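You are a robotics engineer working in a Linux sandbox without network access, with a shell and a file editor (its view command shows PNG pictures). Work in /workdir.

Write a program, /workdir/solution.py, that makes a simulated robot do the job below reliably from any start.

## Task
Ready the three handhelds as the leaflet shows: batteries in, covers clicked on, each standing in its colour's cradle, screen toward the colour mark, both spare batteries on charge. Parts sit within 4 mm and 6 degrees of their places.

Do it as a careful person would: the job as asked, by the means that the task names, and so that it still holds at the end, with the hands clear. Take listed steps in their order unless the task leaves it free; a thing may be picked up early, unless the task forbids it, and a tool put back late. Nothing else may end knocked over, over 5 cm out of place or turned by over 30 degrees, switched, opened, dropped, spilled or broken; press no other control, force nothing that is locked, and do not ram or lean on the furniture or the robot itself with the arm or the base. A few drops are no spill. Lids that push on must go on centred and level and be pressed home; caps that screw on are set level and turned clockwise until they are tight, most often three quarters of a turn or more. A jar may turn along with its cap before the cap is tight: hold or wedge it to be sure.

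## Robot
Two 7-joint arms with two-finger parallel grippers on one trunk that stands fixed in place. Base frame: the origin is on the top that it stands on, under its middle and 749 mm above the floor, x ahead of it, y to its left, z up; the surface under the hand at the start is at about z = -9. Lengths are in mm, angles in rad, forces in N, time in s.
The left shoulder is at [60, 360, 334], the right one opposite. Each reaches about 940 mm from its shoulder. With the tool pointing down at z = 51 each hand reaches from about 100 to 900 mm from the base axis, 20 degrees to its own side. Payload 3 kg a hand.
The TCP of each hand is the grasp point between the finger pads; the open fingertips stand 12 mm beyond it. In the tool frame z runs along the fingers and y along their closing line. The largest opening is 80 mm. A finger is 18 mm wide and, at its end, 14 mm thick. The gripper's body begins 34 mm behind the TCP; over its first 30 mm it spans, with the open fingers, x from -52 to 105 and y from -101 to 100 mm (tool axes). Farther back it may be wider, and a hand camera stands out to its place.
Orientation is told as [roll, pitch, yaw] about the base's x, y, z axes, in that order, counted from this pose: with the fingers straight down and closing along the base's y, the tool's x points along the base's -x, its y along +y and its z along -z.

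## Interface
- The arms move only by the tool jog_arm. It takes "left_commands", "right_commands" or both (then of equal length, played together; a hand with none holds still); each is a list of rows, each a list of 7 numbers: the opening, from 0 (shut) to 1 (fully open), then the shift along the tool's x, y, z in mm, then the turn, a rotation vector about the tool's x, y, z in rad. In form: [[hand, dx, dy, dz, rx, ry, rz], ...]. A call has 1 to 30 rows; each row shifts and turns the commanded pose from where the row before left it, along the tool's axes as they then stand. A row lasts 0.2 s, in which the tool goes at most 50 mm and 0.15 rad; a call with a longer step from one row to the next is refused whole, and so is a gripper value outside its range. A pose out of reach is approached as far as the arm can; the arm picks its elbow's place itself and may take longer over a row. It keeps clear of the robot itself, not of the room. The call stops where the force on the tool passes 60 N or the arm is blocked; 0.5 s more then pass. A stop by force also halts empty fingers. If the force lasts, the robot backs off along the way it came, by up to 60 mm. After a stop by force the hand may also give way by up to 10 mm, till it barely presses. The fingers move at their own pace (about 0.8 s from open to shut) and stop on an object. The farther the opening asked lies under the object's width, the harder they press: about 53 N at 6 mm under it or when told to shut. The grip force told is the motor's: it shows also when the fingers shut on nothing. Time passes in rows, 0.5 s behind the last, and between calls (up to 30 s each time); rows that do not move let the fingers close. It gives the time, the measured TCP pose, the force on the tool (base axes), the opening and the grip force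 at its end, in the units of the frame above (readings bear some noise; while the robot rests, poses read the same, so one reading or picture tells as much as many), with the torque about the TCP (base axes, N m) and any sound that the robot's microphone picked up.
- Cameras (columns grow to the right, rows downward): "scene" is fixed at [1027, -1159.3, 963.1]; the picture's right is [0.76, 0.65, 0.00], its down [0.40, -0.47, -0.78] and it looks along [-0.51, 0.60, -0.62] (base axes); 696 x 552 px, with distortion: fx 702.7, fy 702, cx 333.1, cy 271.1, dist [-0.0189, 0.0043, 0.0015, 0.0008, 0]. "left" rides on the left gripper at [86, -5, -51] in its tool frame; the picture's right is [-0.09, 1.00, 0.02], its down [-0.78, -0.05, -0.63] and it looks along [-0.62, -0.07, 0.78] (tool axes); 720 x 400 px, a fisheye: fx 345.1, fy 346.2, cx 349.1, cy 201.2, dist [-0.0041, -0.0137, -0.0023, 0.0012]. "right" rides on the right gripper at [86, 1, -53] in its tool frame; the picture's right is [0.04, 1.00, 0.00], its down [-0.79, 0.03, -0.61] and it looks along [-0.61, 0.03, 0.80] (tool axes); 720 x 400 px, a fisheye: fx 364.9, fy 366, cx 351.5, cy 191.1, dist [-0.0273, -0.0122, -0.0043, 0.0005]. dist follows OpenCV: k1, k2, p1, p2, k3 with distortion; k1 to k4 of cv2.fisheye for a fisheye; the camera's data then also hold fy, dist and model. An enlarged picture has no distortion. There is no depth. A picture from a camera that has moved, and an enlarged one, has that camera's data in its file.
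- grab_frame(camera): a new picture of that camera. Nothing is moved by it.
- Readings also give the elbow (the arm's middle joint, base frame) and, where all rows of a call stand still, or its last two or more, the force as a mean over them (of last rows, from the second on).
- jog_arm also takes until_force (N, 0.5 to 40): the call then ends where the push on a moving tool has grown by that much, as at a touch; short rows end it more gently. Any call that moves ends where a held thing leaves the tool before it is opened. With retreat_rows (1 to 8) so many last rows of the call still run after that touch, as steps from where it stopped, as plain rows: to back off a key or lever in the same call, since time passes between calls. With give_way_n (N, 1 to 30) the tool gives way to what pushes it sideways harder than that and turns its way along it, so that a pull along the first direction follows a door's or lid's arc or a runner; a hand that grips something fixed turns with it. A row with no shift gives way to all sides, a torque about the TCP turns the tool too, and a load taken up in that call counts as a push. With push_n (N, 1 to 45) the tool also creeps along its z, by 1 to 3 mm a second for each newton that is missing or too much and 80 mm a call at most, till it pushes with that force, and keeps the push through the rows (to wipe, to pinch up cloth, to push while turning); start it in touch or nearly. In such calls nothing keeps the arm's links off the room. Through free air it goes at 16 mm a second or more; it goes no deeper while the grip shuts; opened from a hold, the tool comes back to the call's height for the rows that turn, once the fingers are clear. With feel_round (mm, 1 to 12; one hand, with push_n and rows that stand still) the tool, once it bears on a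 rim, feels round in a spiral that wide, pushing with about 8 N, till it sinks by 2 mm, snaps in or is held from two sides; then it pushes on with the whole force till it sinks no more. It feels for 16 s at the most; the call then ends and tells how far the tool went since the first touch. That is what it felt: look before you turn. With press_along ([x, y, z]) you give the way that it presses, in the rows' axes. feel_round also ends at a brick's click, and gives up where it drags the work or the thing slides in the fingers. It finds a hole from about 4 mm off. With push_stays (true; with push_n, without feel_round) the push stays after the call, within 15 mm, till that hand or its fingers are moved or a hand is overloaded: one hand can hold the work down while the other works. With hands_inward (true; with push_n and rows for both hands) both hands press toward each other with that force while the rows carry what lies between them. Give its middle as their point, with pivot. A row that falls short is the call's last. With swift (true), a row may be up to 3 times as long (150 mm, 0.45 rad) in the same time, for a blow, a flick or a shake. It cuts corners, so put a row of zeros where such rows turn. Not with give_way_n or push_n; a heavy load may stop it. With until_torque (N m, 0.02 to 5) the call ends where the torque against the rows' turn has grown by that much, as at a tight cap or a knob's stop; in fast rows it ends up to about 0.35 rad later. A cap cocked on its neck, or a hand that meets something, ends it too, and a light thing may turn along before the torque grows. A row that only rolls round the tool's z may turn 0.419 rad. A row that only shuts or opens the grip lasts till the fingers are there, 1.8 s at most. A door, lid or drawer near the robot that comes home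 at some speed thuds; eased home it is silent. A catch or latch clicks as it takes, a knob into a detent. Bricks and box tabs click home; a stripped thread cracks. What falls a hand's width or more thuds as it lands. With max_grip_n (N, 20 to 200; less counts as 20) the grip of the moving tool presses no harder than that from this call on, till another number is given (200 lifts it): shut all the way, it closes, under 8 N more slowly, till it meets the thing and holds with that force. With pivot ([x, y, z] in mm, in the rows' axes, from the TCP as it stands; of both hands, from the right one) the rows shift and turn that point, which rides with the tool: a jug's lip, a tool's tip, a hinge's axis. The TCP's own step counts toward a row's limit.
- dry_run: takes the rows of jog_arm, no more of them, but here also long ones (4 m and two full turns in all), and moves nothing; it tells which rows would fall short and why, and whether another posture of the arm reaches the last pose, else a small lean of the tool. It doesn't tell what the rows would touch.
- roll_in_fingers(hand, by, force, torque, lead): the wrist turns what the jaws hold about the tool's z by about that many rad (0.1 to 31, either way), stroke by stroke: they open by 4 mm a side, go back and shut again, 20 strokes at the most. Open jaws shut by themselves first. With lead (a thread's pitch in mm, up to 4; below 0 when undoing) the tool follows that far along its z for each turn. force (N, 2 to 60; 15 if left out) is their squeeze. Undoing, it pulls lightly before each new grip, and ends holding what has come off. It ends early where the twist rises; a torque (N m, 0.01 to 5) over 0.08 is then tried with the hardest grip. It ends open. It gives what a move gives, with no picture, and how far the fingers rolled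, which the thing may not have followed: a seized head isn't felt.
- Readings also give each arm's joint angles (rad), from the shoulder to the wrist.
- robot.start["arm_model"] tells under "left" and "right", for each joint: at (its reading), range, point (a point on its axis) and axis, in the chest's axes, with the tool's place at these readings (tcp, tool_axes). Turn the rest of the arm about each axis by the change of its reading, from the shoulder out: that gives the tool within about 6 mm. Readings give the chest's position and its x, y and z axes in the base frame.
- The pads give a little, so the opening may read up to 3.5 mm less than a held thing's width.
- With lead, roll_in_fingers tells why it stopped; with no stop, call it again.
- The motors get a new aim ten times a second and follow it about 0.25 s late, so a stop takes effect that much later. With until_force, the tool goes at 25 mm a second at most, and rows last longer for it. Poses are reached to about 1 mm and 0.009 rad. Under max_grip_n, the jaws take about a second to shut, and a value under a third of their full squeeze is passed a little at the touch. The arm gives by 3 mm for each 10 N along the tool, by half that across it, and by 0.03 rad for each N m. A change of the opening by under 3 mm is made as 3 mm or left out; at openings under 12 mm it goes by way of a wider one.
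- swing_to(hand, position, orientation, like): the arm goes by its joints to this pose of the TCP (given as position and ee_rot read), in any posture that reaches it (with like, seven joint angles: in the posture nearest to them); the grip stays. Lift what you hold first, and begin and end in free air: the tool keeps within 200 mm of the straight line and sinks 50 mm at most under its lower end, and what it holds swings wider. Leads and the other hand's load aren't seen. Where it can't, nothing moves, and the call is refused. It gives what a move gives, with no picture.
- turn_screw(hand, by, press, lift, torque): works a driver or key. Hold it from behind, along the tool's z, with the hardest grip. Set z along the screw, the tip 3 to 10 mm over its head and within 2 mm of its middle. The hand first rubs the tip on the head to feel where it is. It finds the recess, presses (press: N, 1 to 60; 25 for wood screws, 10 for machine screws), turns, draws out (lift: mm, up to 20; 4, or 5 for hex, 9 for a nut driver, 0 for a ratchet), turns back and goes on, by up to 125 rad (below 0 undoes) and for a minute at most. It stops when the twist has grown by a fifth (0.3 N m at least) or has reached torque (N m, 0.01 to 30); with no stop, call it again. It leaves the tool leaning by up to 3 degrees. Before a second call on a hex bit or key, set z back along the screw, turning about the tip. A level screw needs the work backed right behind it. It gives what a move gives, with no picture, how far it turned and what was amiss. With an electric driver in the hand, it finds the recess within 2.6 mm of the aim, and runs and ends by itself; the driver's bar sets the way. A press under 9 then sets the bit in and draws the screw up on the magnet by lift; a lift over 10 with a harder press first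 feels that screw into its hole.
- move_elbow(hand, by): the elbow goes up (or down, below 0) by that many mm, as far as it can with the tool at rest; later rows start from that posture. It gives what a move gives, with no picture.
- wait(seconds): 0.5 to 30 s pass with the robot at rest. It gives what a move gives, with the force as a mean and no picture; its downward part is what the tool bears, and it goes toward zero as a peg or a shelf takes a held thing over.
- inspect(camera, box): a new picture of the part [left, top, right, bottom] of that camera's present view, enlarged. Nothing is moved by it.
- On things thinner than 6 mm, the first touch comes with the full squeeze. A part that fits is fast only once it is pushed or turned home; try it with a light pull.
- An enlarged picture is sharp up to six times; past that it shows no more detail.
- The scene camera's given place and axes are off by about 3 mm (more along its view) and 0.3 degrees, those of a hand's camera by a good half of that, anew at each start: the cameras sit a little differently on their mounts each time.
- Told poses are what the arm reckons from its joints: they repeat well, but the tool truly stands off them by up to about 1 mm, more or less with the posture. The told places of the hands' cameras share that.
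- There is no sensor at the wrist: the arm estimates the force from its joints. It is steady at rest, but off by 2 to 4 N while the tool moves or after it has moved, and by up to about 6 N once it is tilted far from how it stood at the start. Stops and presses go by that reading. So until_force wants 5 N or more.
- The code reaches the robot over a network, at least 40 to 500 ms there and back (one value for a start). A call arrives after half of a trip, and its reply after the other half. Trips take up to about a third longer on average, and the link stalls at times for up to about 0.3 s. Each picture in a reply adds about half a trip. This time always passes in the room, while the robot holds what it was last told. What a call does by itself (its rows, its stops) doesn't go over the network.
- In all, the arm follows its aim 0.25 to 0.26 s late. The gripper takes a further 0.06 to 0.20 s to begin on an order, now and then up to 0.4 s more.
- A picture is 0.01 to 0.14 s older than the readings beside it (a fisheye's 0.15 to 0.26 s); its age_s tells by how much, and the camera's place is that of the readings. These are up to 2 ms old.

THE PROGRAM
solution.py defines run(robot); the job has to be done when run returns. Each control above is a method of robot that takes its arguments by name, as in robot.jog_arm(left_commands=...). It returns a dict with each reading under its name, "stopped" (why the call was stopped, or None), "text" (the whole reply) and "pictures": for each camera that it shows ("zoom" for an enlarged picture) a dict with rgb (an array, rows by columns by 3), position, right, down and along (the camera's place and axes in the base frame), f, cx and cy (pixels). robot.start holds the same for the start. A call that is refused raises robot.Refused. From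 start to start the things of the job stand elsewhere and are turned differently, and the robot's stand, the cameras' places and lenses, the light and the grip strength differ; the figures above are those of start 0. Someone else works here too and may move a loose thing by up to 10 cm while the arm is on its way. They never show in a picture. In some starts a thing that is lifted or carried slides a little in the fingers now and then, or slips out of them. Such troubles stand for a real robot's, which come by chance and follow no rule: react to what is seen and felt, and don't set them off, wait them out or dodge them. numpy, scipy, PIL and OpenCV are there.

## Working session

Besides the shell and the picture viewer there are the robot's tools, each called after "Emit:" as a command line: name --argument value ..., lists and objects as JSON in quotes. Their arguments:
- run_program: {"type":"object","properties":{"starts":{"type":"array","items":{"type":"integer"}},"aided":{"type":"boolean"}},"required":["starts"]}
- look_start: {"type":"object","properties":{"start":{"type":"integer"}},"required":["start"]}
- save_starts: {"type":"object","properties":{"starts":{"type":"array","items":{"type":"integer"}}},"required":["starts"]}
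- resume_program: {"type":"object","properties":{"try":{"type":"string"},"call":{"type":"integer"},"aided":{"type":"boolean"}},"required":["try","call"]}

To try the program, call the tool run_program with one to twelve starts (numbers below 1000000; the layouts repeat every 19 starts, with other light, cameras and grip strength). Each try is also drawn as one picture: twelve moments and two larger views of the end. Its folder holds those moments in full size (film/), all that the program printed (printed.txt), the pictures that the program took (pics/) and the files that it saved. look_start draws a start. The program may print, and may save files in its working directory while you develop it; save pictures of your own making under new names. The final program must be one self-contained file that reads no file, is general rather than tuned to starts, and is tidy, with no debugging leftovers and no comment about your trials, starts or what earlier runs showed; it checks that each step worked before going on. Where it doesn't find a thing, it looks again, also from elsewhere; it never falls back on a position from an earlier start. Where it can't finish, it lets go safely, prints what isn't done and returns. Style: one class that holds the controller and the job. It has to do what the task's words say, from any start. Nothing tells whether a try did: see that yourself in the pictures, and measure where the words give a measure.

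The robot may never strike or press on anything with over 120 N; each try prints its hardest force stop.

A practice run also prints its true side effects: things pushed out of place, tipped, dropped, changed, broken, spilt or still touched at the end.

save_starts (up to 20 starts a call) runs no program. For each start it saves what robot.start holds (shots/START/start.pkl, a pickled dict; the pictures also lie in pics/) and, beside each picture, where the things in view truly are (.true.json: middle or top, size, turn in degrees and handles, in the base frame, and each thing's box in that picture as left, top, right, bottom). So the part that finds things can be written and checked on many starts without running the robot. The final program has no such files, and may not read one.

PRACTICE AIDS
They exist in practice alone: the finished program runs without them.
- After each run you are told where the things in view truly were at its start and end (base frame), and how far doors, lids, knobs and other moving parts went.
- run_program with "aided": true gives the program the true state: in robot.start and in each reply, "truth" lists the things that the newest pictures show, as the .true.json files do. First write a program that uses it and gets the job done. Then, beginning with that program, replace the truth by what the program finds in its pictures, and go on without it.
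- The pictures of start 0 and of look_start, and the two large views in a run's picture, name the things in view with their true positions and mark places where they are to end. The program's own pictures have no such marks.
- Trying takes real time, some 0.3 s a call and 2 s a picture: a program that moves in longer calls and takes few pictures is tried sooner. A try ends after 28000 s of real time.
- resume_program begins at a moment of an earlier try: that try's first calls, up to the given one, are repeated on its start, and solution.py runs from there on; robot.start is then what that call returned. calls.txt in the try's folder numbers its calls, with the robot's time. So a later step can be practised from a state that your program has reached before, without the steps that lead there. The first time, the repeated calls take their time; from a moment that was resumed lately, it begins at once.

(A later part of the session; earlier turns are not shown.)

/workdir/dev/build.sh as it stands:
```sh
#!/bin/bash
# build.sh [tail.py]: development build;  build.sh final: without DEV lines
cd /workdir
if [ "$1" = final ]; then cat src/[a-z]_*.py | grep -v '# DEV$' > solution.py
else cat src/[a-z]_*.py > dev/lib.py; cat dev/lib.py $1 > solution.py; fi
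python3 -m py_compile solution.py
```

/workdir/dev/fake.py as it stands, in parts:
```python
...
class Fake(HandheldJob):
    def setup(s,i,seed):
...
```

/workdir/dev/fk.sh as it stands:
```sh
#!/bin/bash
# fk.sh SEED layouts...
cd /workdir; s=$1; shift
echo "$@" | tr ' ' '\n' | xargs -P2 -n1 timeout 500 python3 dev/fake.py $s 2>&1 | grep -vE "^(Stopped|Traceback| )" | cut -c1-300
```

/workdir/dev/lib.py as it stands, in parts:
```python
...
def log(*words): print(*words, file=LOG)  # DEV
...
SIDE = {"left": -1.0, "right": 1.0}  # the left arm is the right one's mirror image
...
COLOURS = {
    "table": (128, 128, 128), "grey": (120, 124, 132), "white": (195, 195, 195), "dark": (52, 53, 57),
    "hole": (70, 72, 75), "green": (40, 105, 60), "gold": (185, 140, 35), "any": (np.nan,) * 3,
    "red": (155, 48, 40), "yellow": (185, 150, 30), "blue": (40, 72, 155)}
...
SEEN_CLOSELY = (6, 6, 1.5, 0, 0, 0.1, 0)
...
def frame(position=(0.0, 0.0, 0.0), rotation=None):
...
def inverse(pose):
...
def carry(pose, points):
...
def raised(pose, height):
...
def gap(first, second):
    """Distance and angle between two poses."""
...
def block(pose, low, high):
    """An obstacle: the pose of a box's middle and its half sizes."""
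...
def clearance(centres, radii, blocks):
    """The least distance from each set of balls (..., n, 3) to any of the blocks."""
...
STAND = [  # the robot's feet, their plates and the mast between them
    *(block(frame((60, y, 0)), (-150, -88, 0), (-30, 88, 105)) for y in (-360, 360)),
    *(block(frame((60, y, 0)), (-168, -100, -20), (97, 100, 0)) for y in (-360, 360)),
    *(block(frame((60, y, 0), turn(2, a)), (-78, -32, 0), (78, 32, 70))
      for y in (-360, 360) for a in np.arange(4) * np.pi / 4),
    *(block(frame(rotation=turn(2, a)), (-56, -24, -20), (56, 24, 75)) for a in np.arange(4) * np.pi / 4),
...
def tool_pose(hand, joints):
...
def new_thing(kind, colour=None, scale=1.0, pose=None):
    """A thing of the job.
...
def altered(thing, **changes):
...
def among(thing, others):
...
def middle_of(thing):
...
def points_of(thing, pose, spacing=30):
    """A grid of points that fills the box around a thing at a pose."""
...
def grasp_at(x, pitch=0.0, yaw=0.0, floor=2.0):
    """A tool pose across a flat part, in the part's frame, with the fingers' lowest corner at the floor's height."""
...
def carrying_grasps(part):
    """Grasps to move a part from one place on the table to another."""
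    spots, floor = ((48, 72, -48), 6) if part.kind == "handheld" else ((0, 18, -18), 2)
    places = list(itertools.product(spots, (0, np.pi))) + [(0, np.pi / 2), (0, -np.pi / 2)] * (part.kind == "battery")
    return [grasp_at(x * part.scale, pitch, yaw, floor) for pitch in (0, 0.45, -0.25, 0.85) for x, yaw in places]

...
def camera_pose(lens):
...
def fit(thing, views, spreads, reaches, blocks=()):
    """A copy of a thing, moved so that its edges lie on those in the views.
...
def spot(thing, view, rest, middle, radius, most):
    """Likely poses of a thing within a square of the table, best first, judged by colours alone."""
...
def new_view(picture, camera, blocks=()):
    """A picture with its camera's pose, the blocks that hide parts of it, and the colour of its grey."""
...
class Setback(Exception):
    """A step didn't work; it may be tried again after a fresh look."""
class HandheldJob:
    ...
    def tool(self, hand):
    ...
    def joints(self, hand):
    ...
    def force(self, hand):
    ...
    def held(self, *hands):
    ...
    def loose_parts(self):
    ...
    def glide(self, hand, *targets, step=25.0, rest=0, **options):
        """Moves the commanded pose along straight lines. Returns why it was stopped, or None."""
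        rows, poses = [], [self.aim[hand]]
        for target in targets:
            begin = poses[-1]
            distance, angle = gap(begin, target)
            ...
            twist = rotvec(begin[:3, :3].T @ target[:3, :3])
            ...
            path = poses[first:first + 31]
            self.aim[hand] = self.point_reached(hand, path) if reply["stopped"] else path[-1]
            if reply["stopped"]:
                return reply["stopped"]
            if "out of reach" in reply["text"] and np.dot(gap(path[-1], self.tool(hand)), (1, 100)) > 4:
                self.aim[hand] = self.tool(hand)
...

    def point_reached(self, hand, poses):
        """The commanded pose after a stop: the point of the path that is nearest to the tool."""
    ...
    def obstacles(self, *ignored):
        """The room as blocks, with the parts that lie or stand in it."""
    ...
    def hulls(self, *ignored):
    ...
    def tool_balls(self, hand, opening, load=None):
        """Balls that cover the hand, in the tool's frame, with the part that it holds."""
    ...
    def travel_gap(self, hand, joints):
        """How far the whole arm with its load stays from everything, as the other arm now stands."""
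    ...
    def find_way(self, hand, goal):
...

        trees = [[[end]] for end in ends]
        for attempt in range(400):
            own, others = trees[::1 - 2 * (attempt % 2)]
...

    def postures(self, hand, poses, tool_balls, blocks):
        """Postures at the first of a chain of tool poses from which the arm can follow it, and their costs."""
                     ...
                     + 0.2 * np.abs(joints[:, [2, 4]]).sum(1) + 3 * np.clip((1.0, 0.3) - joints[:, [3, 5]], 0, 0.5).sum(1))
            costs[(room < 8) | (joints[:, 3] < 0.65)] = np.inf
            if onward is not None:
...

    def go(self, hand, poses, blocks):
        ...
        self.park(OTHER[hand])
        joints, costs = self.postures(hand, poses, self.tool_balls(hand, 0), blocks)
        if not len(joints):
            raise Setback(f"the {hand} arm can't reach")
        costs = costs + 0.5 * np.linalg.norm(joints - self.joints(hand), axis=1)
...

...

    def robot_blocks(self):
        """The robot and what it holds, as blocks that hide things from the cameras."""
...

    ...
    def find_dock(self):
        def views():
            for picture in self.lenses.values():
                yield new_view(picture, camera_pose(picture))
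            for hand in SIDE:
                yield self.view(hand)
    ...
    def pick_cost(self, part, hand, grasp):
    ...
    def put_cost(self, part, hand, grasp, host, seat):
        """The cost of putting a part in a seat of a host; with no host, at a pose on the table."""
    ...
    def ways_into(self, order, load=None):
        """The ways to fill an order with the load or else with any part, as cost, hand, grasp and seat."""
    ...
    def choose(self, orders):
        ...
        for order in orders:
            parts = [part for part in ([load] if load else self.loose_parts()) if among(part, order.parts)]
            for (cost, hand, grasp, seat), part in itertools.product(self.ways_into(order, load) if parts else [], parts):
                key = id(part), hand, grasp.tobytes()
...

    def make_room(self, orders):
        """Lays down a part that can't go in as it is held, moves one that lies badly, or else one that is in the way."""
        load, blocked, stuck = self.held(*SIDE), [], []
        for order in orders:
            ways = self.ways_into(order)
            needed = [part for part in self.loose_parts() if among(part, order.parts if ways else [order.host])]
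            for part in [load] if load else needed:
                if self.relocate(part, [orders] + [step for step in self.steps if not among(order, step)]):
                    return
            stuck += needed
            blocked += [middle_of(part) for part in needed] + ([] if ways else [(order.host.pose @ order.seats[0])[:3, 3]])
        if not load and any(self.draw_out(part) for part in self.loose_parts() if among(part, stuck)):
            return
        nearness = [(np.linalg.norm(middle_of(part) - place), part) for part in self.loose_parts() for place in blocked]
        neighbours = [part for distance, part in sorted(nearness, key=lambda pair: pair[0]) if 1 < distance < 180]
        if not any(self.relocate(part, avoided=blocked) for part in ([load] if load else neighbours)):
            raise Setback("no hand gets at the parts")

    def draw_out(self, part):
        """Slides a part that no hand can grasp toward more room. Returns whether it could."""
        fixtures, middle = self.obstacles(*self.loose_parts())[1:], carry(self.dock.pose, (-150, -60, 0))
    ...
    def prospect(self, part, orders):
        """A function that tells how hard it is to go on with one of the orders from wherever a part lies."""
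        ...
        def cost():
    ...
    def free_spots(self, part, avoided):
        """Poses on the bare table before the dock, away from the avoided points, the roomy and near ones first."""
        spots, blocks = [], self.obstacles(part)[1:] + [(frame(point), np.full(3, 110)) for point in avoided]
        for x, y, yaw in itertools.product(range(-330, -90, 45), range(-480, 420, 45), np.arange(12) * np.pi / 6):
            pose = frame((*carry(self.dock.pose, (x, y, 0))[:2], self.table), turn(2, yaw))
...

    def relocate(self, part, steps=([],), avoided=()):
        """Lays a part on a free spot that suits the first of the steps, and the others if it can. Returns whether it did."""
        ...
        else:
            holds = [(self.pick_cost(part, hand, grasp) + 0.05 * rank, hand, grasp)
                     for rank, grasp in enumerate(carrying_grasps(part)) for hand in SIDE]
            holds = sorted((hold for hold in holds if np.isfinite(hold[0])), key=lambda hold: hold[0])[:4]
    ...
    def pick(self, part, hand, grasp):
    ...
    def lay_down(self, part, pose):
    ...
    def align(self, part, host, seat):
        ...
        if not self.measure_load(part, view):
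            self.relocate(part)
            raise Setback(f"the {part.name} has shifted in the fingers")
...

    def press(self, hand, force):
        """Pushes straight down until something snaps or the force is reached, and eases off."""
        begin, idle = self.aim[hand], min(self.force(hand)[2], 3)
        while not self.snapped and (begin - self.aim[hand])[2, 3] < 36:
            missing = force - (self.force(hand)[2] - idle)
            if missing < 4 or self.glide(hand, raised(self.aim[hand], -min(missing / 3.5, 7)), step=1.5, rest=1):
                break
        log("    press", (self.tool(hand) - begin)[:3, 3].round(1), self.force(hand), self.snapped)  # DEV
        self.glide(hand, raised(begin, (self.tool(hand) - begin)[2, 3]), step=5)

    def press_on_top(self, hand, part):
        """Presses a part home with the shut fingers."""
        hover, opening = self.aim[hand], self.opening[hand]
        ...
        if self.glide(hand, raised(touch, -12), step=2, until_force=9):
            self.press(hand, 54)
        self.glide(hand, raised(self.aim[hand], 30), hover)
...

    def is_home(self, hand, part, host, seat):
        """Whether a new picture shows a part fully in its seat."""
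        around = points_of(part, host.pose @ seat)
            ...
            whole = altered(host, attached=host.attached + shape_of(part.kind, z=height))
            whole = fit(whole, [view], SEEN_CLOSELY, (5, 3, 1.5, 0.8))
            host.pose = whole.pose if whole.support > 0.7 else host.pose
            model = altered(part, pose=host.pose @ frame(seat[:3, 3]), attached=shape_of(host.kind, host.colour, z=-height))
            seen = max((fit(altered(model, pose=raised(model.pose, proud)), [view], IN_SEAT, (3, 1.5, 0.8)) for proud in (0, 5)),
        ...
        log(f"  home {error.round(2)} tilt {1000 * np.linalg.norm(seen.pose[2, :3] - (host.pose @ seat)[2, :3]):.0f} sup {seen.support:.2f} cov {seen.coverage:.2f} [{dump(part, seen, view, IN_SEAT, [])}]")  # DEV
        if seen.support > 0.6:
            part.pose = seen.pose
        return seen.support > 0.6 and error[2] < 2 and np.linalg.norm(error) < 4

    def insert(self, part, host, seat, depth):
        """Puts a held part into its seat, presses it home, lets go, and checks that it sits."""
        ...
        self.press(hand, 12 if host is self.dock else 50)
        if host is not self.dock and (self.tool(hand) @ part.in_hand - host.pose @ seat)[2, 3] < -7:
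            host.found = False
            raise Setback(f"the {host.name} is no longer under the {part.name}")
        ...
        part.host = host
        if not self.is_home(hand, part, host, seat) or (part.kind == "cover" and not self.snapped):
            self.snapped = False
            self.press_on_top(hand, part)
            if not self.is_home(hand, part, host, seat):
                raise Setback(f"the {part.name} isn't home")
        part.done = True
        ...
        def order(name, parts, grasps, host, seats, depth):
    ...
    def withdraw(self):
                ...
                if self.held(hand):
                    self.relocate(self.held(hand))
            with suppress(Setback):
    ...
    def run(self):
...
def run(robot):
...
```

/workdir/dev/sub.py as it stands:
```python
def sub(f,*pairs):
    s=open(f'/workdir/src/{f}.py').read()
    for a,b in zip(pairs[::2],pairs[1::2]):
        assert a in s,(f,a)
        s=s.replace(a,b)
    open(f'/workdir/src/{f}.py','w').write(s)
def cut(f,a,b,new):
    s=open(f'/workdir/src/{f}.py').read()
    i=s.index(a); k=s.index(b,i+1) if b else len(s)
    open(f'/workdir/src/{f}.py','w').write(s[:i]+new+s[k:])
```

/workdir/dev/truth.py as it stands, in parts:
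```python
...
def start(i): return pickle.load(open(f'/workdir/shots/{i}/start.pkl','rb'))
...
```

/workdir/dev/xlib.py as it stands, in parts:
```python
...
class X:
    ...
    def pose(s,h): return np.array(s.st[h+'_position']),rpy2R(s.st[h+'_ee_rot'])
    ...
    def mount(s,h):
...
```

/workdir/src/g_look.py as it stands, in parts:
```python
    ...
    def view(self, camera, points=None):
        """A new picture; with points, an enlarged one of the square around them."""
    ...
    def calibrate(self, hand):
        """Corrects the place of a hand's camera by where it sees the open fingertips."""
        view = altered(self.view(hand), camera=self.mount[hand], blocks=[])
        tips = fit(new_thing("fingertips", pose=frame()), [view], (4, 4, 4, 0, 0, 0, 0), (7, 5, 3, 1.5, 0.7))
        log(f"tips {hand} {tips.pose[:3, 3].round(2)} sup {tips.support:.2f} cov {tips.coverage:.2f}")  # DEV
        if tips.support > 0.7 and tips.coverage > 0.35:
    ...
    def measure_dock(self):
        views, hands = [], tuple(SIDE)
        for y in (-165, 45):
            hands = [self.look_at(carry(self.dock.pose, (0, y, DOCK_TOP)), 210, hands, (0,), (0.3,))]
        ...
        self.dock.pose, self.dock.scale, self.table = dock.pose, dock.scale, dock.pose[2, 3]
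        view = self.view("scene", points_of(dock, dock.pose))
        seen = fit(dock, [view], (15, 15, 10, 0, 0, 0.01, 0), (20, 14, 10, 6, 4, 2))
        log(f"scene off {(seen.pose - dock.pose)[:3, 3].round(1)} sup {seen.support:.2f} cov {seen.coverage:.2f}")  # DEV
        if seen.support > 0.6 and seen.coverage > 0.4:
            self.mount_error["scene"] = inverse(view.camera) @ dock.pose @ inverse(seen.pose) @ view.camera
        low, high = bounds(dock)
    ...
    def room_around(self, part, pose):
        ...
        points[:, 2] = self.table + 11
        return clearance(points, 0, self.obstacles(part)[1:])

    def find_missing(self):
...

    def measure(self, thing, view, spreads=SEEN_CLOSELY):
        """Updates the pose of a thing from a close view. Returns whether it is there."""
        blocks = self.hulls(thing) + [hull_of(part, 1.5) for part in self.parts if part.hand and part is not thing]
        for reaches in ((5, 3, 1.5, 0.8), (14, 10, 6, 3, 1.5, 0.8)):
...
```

```bash
cd /workdir && cat > dev/st.py <<'E'
import sys,os,pickle,glob; os.chdir('/tmp'); sys.path.insert(0,'/workdir/dev')
import lib; from lib import *
import truth
def load(run,n=-1,cls=None):
    f=sorted(glob.glob(f'/workdir/runs/{run}/state*.pkl'))[n] if n<40 else f'/workdir/runs/{run}/state{n:04d}.pkl'
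    v,r=pickle.load(open(f,'rb')); j=(cls or HandheldJob).__new__(cls or HandheldJob); vars(j).update(v); j.reading=r; return j
def draw(j,name='/workdir/dev/a.png',k=0.6):
    im=np.full((int(1000*k),int(1900*k),3),255,np.uint8); P=lambda p:np.c_[(950-p[:,1])*k,(850-p[:,0])*k].astype(np.int32)
    def box(b,c,fill=False):
        pts=carry(b[0],np.array(list(itertools.product((-1,1),repeat=3)))*b[1]); h=cv2.convexHull(P(pts))
        cv2.fillConvexPoly(im,h,c) if fill else cv2.polylines(im,[h],True,c)
    for b in STAND+j.walls: box(b,(150,150,150))
    for t in [j.dock]+j.parts:
        if t.pose is not None:
            for s in t.shape+t.attached:
                if s[6]>1: box(block(t.pose,*np.reshape(s[1:7],(3,2)).T*t.scale),COLOURS[s[0]][::-1],t.found)
    if name: cv2.imwrite(name,im)
    return im
if __name__=='__main__': draw(load(sys.argv[1],int(sys.argv[2]) if len(sys.argv)>2 else -1))
E
python3 dev/st.py 020_start14
```

```text
(no output)
```

View /workdir/dev/a.png

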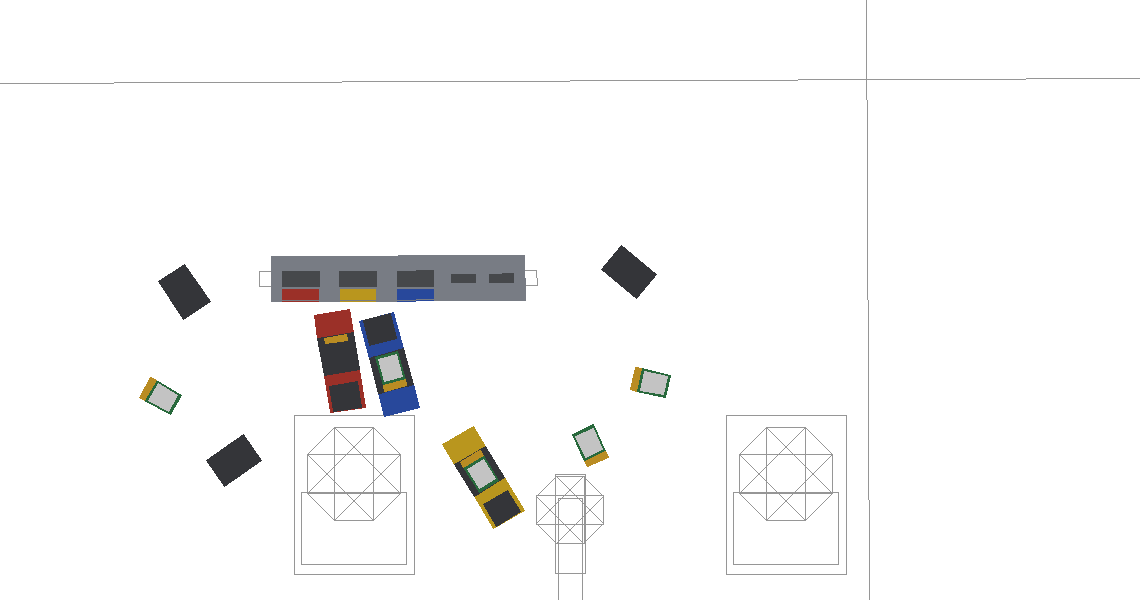

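```bash
cd /workdir && cat > /tmp/t.py <<'E'
import sys; sys.path.insert(0,'/workdir/dev')
from st import *
j=load('020_start14'); 
for p in j.parts[:3:2]:
  print(p.name,p.pose[:3,3].round())
  for hand in SIDE:
    for yaw in (0,np.pi):
      for pitch in (-.5,-.25,0,.25,.45,.85):
        c=[j.pick_cost(p,hand,grasp_at(x*p.scale,pitch,yaw,3)) for x in (-58,-48,-24,0,24,48,60,72,80)]
        if np.isfinite(min(c)): print(' ',hand,round(yaw),pitch,np.round(c,1))
E
python3 /tmp/t.py
```

```text
red handheld [260. 386.  -3.]
  left 0 0 [3.3 inf inf inf inf inf inf inf inf]
  left 3 0 [3.4 inf inf inf inf inf inf inf inf]
blue handheld [231. 298.   1.]
  left 0 0.25 [inf inf inf  5. inf inf inf inf inf]
  left 3 -0.25 [inf inf 4.8 4.4 inf inf inf inf inf]
  right 0 0.45 [inf inf inf 2.6 inf inf inf inf inf]
  right 3 0 [inf inf inf 3.1 inf inf inf inf inf]
```

```bash
cd /workdir && cat > /tmp/e.py <<'E'
exec(open('dev/sub.py').read())
sub('g_look','''        view = altered(self.view(hand), camera=self.mount[hand], blocks=[])
        tips = fit(new_thing("fingertips", pose=frame()), [view], (4, 4, 4, 0, 0, 0, 0), (7, 5, 3, 1.5, 0.7))
''','''        views = [new_view(picture, self.mount[hand]) for picture in (self.lenses[hand], self.view(hand).lens)]
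        guesses = [new_thing("fingertips", pose=frame((x, 0, z))) for z in (0, -4, 4) for x in (0, -2.5, 2.5)]
        tips = max((fit(guess, [view], (4, 4, 4, 0, 0, 0, 0), (5, 3, 1.5, 0.7)) for view in views for guess in guesses),
                   key=lambda tips: tips.support * tips.coverage)
''',
'''        views, hands = [], tuple(SIDE)
''','''        views, hands, overviews = [], tuple(SIDE), [self.view("scene", points_of(self.dock, self.dock.pose))]
''',
'''        view = self.view("scene", points_of(dock, dock.pose))
        seen = fit(dock, [view], (15, 15, 10, 0, 0, 0.01, 0), (20, 14, 10, 6, 4, 2))
''','''        view = self.view("scene", points_of(dock, dock.pose))
        overviews += [view, new_view(self.lenses["scene"], camera_pose(self.lenses["scene"]) @ self.mount_error["scene"])]
        seen = max((fit(dock, [overview], (15, 15, 10, 0, 0, 0.01, 0), (20, 14, 10, 6, 4, 2)) for overview in overviews),
                   key=lambda seen: seen.support * seen.coverage)
''',
'''        return clearance(points, 0, self.obstacles(part)[1:])
''','''        return clearance(points, 0, self.obstacles(part)[1:] + [(pose, half + (0, 0, 20)) for pose, half in self.hulls(part)])
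''',
'''    def measure(self, thing, view, spreads=SEEN_CLOSELY):
        """Updates the pose of a thing from a close view. Returns whether it is there."""
        blocks = self.hulls(thing) +''','''    def measure(self, thing, view, spreads=SEEN_CLOSELY, ignored=()):
        """Updates the pose of a thing from a close view. Returns whether it is there."""
        blocks = self.hulls(thing, *ignored) +''')
sub('f_arm','''            self.aim[hand] = self.point_reached(hand, path) if reply["stopped"] else path[-1]
            if reply["stopped"]:
                return reply["stopped"]
''','''            self.aim[hand] = path[-1]
            if reply["stopped"]:
                reset = "now the measured one" in reply["text"]
                self.aim[hand] = self.tool(hand) if reset else self.point_reached(hand, path)
                return reply["stopped"]
''')
sub('e_things','''    spots, floor = ((48, 72, -48), 6) if part.kind == "handheld" else ((0, 18, -18), 2)
''','''    spots, floor = ((48, 0, 72, -48, -58, 81), 6) if part.kind == "handheld" else ((0, 18, -18), 2)
''','''grasp_at(x * part.scale, pitch, yaw, floor) for pitch in (0, 0.45, -0.25, 0.85)''','''grasp_at(x * part.scale, pitch, yaw, floor if x else 2) for pitch in (0, 0.45, -0.25, 0.85)''')
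sub('h_plan','range(-330, -90, 45)','range(-330, 30, 45)','0.05 * rank','1.2 * rank / len(grasps)',
'''            holds = [(self.pick_cost''','''            grasps = carrying_grasps(part)
            holds = [(self.pick_cost''','enumerate(carrying_grasps(part))','enumerate(grasps)')
cut('i_handle','    def press(self','    def press_on_top','''    def press(self, hand, force):
        """Pushes straight down until something snaps or the force is reached, and eases off."""
        begin, touch, idle = self.aim[hand], self.tool(hand), min(self.force(hand)[2], 3)
        while not self.snapped and (begin - self.aim[hand])[2, 3] < 36:
            missing = force - np.linalg.norm(self.force(hand) - (0, 0, idle))
            step = *(0.7 * (touch - self.tool(hand))[:2, 3]), -min(missing / 4.5, 5)  # the arm gives sideways, too
            if missing < 4 or self.glide(hand, frame(step) @ self.aim[hand], step=1.5, rest=1):
                break
        log("    press", (self.tool(hand) - begin)[:3, 3].round(1), self.force(hand), self.snapped)  # DEV
        self.glide(hand, raised(begin, (self.tool(hand) - begin)[2, 3]), step=5)

''')
sub('i_handle','''            whole = fit(whole, [view], SEEN_CLOSELY, (5, 3, 1.5, 0.8))
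            host.pose = whole.pose if whole.support > 0.7 else host.pose
''','''            host.found = self.measure(whole, view, ignored=(host, part))
            host.pose = whole.pose
''')
E
python3 /tmp/e.py; grep -n "scene.*@" src/g_look.py; grep -h "stopped" runs/01[0-4]*/printed.txt 2>/dev/null | sort | uniq -c | sort -rn | head -5 | cut -c1-300
```

```text
105:        overviews += [view, new_view(self.lenses["scene"], camera_pose(self.lenses["scene"]) @ self.mount_error["scene"])]
110:            self.mount_error["scene"] = inverse(view.camera) @ dock.pose @ inverse(seen.pose) @ view.camera
```

```bash
cd /workdir && cat > /tmp/e.py <<'E'
exec(open('dev/sub.py').read())
sub('g_look','''            self.mount_error["scene"] = inverse(view.camera) @ dock.pose''','''            self.mount_error["scene"] = inverse(camera_pose(view.lens)) @ dock.pose''',
'''new_view(self.lenses["scene"], camera_pose(self.lenses["scene"]) @ self.mount_error["scene"])]''','''self.start_view("scene")]''',
'''            for picture in self.lenses.values():
                yield new_view(picture, camera_pose(picture))
''','''            yield from map(self.start_view, self.lenses)
''',
'''    def robot_blocks(self):''','''    def start_view(self, camera):
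        return new_view(self.lenses[camera], camera_pose(self.lenses[camera]) @ self.mount_error[camera])

    def robot_blocks(self):''')
sub('i_handle','''    def is_home(self, hand, part, host, seat):
        """Whether a new picture shows a part fully in its seat."""''','''    def is_home(self, hand, part, host, seat, felt):
        """Whether a new picture shows a part fully in its seat; where it can't be made out, whether it was felt to go home."""''',
'''        if seen.support > 0.6:
            part.pose = seen.pose
        return seen.support > 0.6 and error[2] < 2 and np.linalg.norm(error) < 4
''','''        if seen.support < 0.6:
            return felt
        part.pose = seen.pose
        return error[2] < 2 and np.linalg.norm(error) < 4
''',
'''        if host is not self.dock and (self.tool(hand) @ part.in_hand - host.pose @ seat)[2, 3] < -7:
''','''        proud = (self.tool(hand) @ part.in_hand - host.pose @ seat)[2, 3]
        if host is not self.dock and proud < -7:
''',
'''        if not self.is_home(hand, part, host, seat) or (part.kind == "cover" and not self.snapped):
            self.snapped = False
            self.press_on_top(hand, part)
            if not self.is_home(hand, part, host, seat):
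''','''        if not self.is_home(hand, part, host, seat, abs(proud) < 2.5) or (part.kind == "cover" and not self.snapped):
            self.snapped = False
            if host.found:
                self.press_on_top(hand, part)
            if not self.is_home(hand, part, host, seat, self.snapped):
''',
'self.press(hand, 54)','self.press(hand, 53)')
sub('h_plan','''            parts = [part for part in ([load] if load else self.loose_parts()) if among(part, order.parts)]
''','''            begun = [part for part in self.loose_parts() if part.host and gap(part.pose, order.host.pose @ order.seats[0])[0] < 25]
            parts = [part for part in ([load] if load else self.loose_parts()) if among(part, begun or order.parts)]
''')
E
python3 /tmp/e.py; python3 - <<'E'
import json
a=json.load(open('/workdir/runs/020_start14/pics/017_zoom.json')); print(a)
import glob
for f in sorted(glob.glob('/workdir/runs/020_start14/pics/*_zoom.json'))[:4]:
    a=json.load(open(f)); print(a['position'],a['along'])
print(json.load(open('/workdir/runs/020_start14/pics/000_scene.json')))
E
dev/build.sh; time dev/fk.sh 0 $(seq 0 18)
```

```text
{'position': [342.5, 190.4, 240.7], 'right': [0.005, 1.0, -0.0002], 'down': [0.9603, -0.0048, 0.2788], 'along': [0.2788, -0.0015, -0.9604], 'f': 425.7, 'cx': 185.3, 'cy': 344.6, 'age_s': 0.2}
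[342.5, 190.4, 240.7] [0.2788, -0.0015, -0.9604]
[341.9, 400.3, 240.5] [0.2784, -0.0002, -0.9605]
[-252.6, -357.0, 803.7] [0.4712, 0.5567, -0.6841]
[-252.6, -357.0, 803.7] [0.4712, 0.5567, -0.6841]
{'position': [-252.6, -357.0, 803.7], 'right': [0.7633, -0.6461, 0.0], 'down': [-0.442, -0.5222, -0.7293], 'along': [0.4712, 0.5567, -0.6841], 'f': 615.7, 'cx': 345.9, 'cy': 275.8, 'fy': 615.1, 'dist': [-0.028, 0.0094, 0.0017, -0.0009, 0], 'model': 'radial', 'age_s': 0.027}
0 26s left 0 maxpick 3.1 rblu rcov rred []
1 42s left 0 maxpick 2.6 rbat rcov SLIDEcov rred ryel rblu []
2 45s left 0 maxpick 3.3 rred ryel rblu SB:no_clear_way []
3 35s left 0 maxpick 4.1 rred rblu rbat rbat []
5 33s left 0 maxpick 1.5 rred rblu rbat rbat []
4 40s left 0 maxpick 2.8 rcov rred ryel rblu rbat []
6 35s left 0 maxpick 2.9 rcov rcov ryel rblu rbat []
7 35s left 0 maxpick 1.3 rred ryel rblu rcov []
9 31s left 0 maxpick 3.1 rcov rcov rred rblu []
8 58s left 0 maxpick 1.8 rblu rred ryel []
10 36s left 0 maxpick 2.0 rbat rcov ryel rblu rbat rbat []
11 34s left 0 maxpick 3.4 ryel rcov rbat SLIDEbat []
12 40s left 0 maxpick 2.9 rred rcov ryel rblu []
13 36s left 0 maxpick 3.6 rblu rbat rcov rred SLIDEbat []
15 28s left 1 maxpick 2.5 rbat rcov rcov rbat SB:at_the_parts SB:at_the_parts SB:at_the_parts SB:at_the_parts SB:at_the_parts SB:at_the_parts []
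14 72s left 0 maxpick 3.2 rred rcov SLIDEcov rbat SB:at_the_parts rcov ryel rblu rbat []
16 49s left 2 maxpick 3.2 rred rblu rbat SB:no_clear_way SB:_can't_reach SB:_can't_reach SB:_can't_reach SB:_can't_reach SB:_can't_reach rbat [('battery', [222.0, -120.0]), ('battery', [108.0, -187.0])]
17 39s left 0 maxpick 4.0 rcov rred rblu rbat rbat []
18 43s left 0 maxpick 3.4 rred rcov ryel rblu rbat []
real	6m37.526s
user	12m27.657s
sys	0m9.019s
```

```bash
cd /workdir && cat > /tmp/t.py <<'E'
import sys; sys.path.insert(0,'/workdir/dev')
from fake import *
import st
class F(Fake):
    def find_way(s,hand,goal):
        w=super().find_way(hand,goal)
        if not w: print('noway',hand,s.joints(hand).round(2),goal.round(2),s.tool(hand)[:3,3].round(),tool_pose(hand,goal)[:3,3].round(),s.travel_gap(hand,np.array([s.joints(hand),goal])),s.held(hand) and s.held(hand).name); st.draw(s)
        return w
    def go(s,hand,poses,blocks):
        try: super().go(hand,poses,blocks)
        except Setback as e:
            print(e,[p[:3,3].round() for p in poses],[len(s.postures(hand,[p],s.tool_balls(hand,0),blocks)[0]) for p in poses]); raise
for i in (16,2):
    class R: start=truth.start(i); Refused=KeyboardInterrupt
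    j=F(R); j.setup(i,0); j.run()
E
python3 /tmp/t.py 2>&1 | cut -c1-250 | uniq | head -20
```

```text
noway left [-0.34 -0.98  2.    2.07  1.16  0.97 -0.65] [ 0.7   0.35  0.48  2.41 -0.38  0.44 -0.06] [ -13. -199.   84.] [ 222. -103.   84.] [10.9486536  69.95202833] battery
the left arm finds no clear way [array([ 222., -103.,   84.]), array([ 222., -103.,   14.])] [59, 57]
the left arm can't reach [array([368., -99., 126.]), array([368., -99.,  56.])] [26, 0]
Stopped, as the left arm can't reach. Not done: a spare battery, a spare battery.
noway right [-0.    0.21  0.06  2.38  0.06  1.25 -3.07] [ 0.44 -1.39  1.89  2.96  1.15  1.45 -1.35] [ 411. -326.  128.] [ 131. -207.   83.] [12.14743393 30.21456995] None
the right arm finds no clear way [array([ 131., -207.,   83.]), array([ 131., -207.,   13.])] [6, 22]
```

```bash
cd /workdir && cat > /tmp/e.py <<'E'
exec(open('dev/sub.py').read())
cut('h_plan','    def make_room','    def draw_out','''    def make_room(self, orders):
        """Lays down a part that can't go in as it is held, moves one that lies badly, or else one that is in the way."""
        load, needed, blocked = self.held(*SIDE), [], []
        for order in orders:
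            reachable = self.ways_into(order)
            needed += order.parts if reachable else [order.host]
            blocked += [] if reachable else [(order.host.pose @ order.seats[0])[:3, 3]]
        needed = [part for part in self.loose_parts() if among(part, needed)]
        blocked += [middle_of(part) for part in needed]
        if self.relocate([load] if load else needed, [step for step in self.steps if step]):
            return
        if not load and any(self.draw_out(part) for part in needed):
            return
        nearness = [(min((distance for distance in np.linalg.norm(middle_of(part) - blocked, axis=1) if distance > 1),
                         default=np.inf), part) for part in self.loose_parts() if blocked]
        neighbours = [part for distance, part in sorted(nearness, key=lambda pair: pair[0]) if distance < 180]
        if not any(self.relocate([part], avoided=blocked) for part in ([load] if load else neighbours)):
            raise Setback("no hand gets at the parts")

''')
cut('h_plan','    def relocate',None,'''    def moves_of(self, part, steps, avoided):
        """Ways to lay a part on a free spot that suits the first of the steps, as cost, part, hand, grasp and pose."""
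        if part.hand:
            holds = [(0.0, part.hand, inverse(part.in_hand))]
        else:
            grasps = carrying_grasps(part)
            holds = [(self.pick_cost(part, hand, grasp) + 1.2 * rank / len(grasps), hand, grasp)
                     for rank, grasp in enumerate(grasps) for hand in SIDE]
            holds = sorted((hold for hold in holds if np.isfinite(hold[0])), key=lambda hold: hold[0])[:4]
        now, *later = (self.prospect(part, [order for order in orders if order.host.found]) for orders in steps)
        before, moves = dict(vars(part)), []
        for pose in self.free_spots(part, avoided)[:500] if holds else []:
            part.pose, part.hand, part.host = pose, None, None
            onward = now()
            if np.isfinite(onward):
                costs = [cost + self.put_cost(part, hand, grasp, None, pose) for cost, hand, grasp in holds]
                if np.isfinite(min(costs)):
                    onward += sum(min(cost(), 5) for cost in later) / 2 + gap(before["pose"], pose)[0] / 1000
                    moves.append((min(costs) + onward, part, *holds[np.argmin(costs)][1:], pose))
            if len(moves) >= 20:
                break
        vars(part).update(before)
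        return moves

    def relocate(self, parts, steps=([],), avoided=()):
        """Lays the one of the parts that is easiest to move on a free spot. Returns whether it could."""
        moves = [move for part in parts for move in self.moves_of(part, steps, avoided)]
        if moves:
            _, part, hand, grasp, pose = min(moves, key=lambda move: move[0])
            log(f"relocate {part.name} {hand} {part.pose[:2, 3].round()} -> {pose[:2, 3].round()} cost {_:.2f}")  # DEV
            if not part.hand:
                self.pick(part, hand, grasp)
            self.lay_down(part, pose)
        return bool(moves)
''')
sub('i_handle','self.relocate(part)','self.relocate([part])')
sub('j_job','self.relocate(self.held(hand))','self.relocate([self.held(hand)])')
sub('f_arm','def postures(self, hand, poses, tool_balls, blocks):','def postures(self, hand, poses, tool_balls, blocks, least_room=8):','(room < 8)','(room < least_room)',
'''self.tool_balls(hand, 0), blocks)
        if not len(joints):
''','''self.tool_balls(hand, 0), blocks, 3)
        if not len(joints):
            self.shunned[hand].append(poses[-1])
''','range(400)','range(1200)')
E
python3 /tmp/e.py; dev/build.sh; time dev/fk.sh 0 16 1 14 2
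```

```text
16 72s left 0 maxpick 3.2 rred rblu rbat rbat []
1 87s left 0 maxpick 2.6 rbat rcov SLIDEcov ryel rred rblu []
14 67s left 0 maxpick 3.2 rred rcov rcov rblu ryel rbat []
2 96s left 0 maxpick 3.3 rred rblu ryel SB:no_clear_way []
real	3m4.195s
user	5m17.981s
sys	0m2.752s
```

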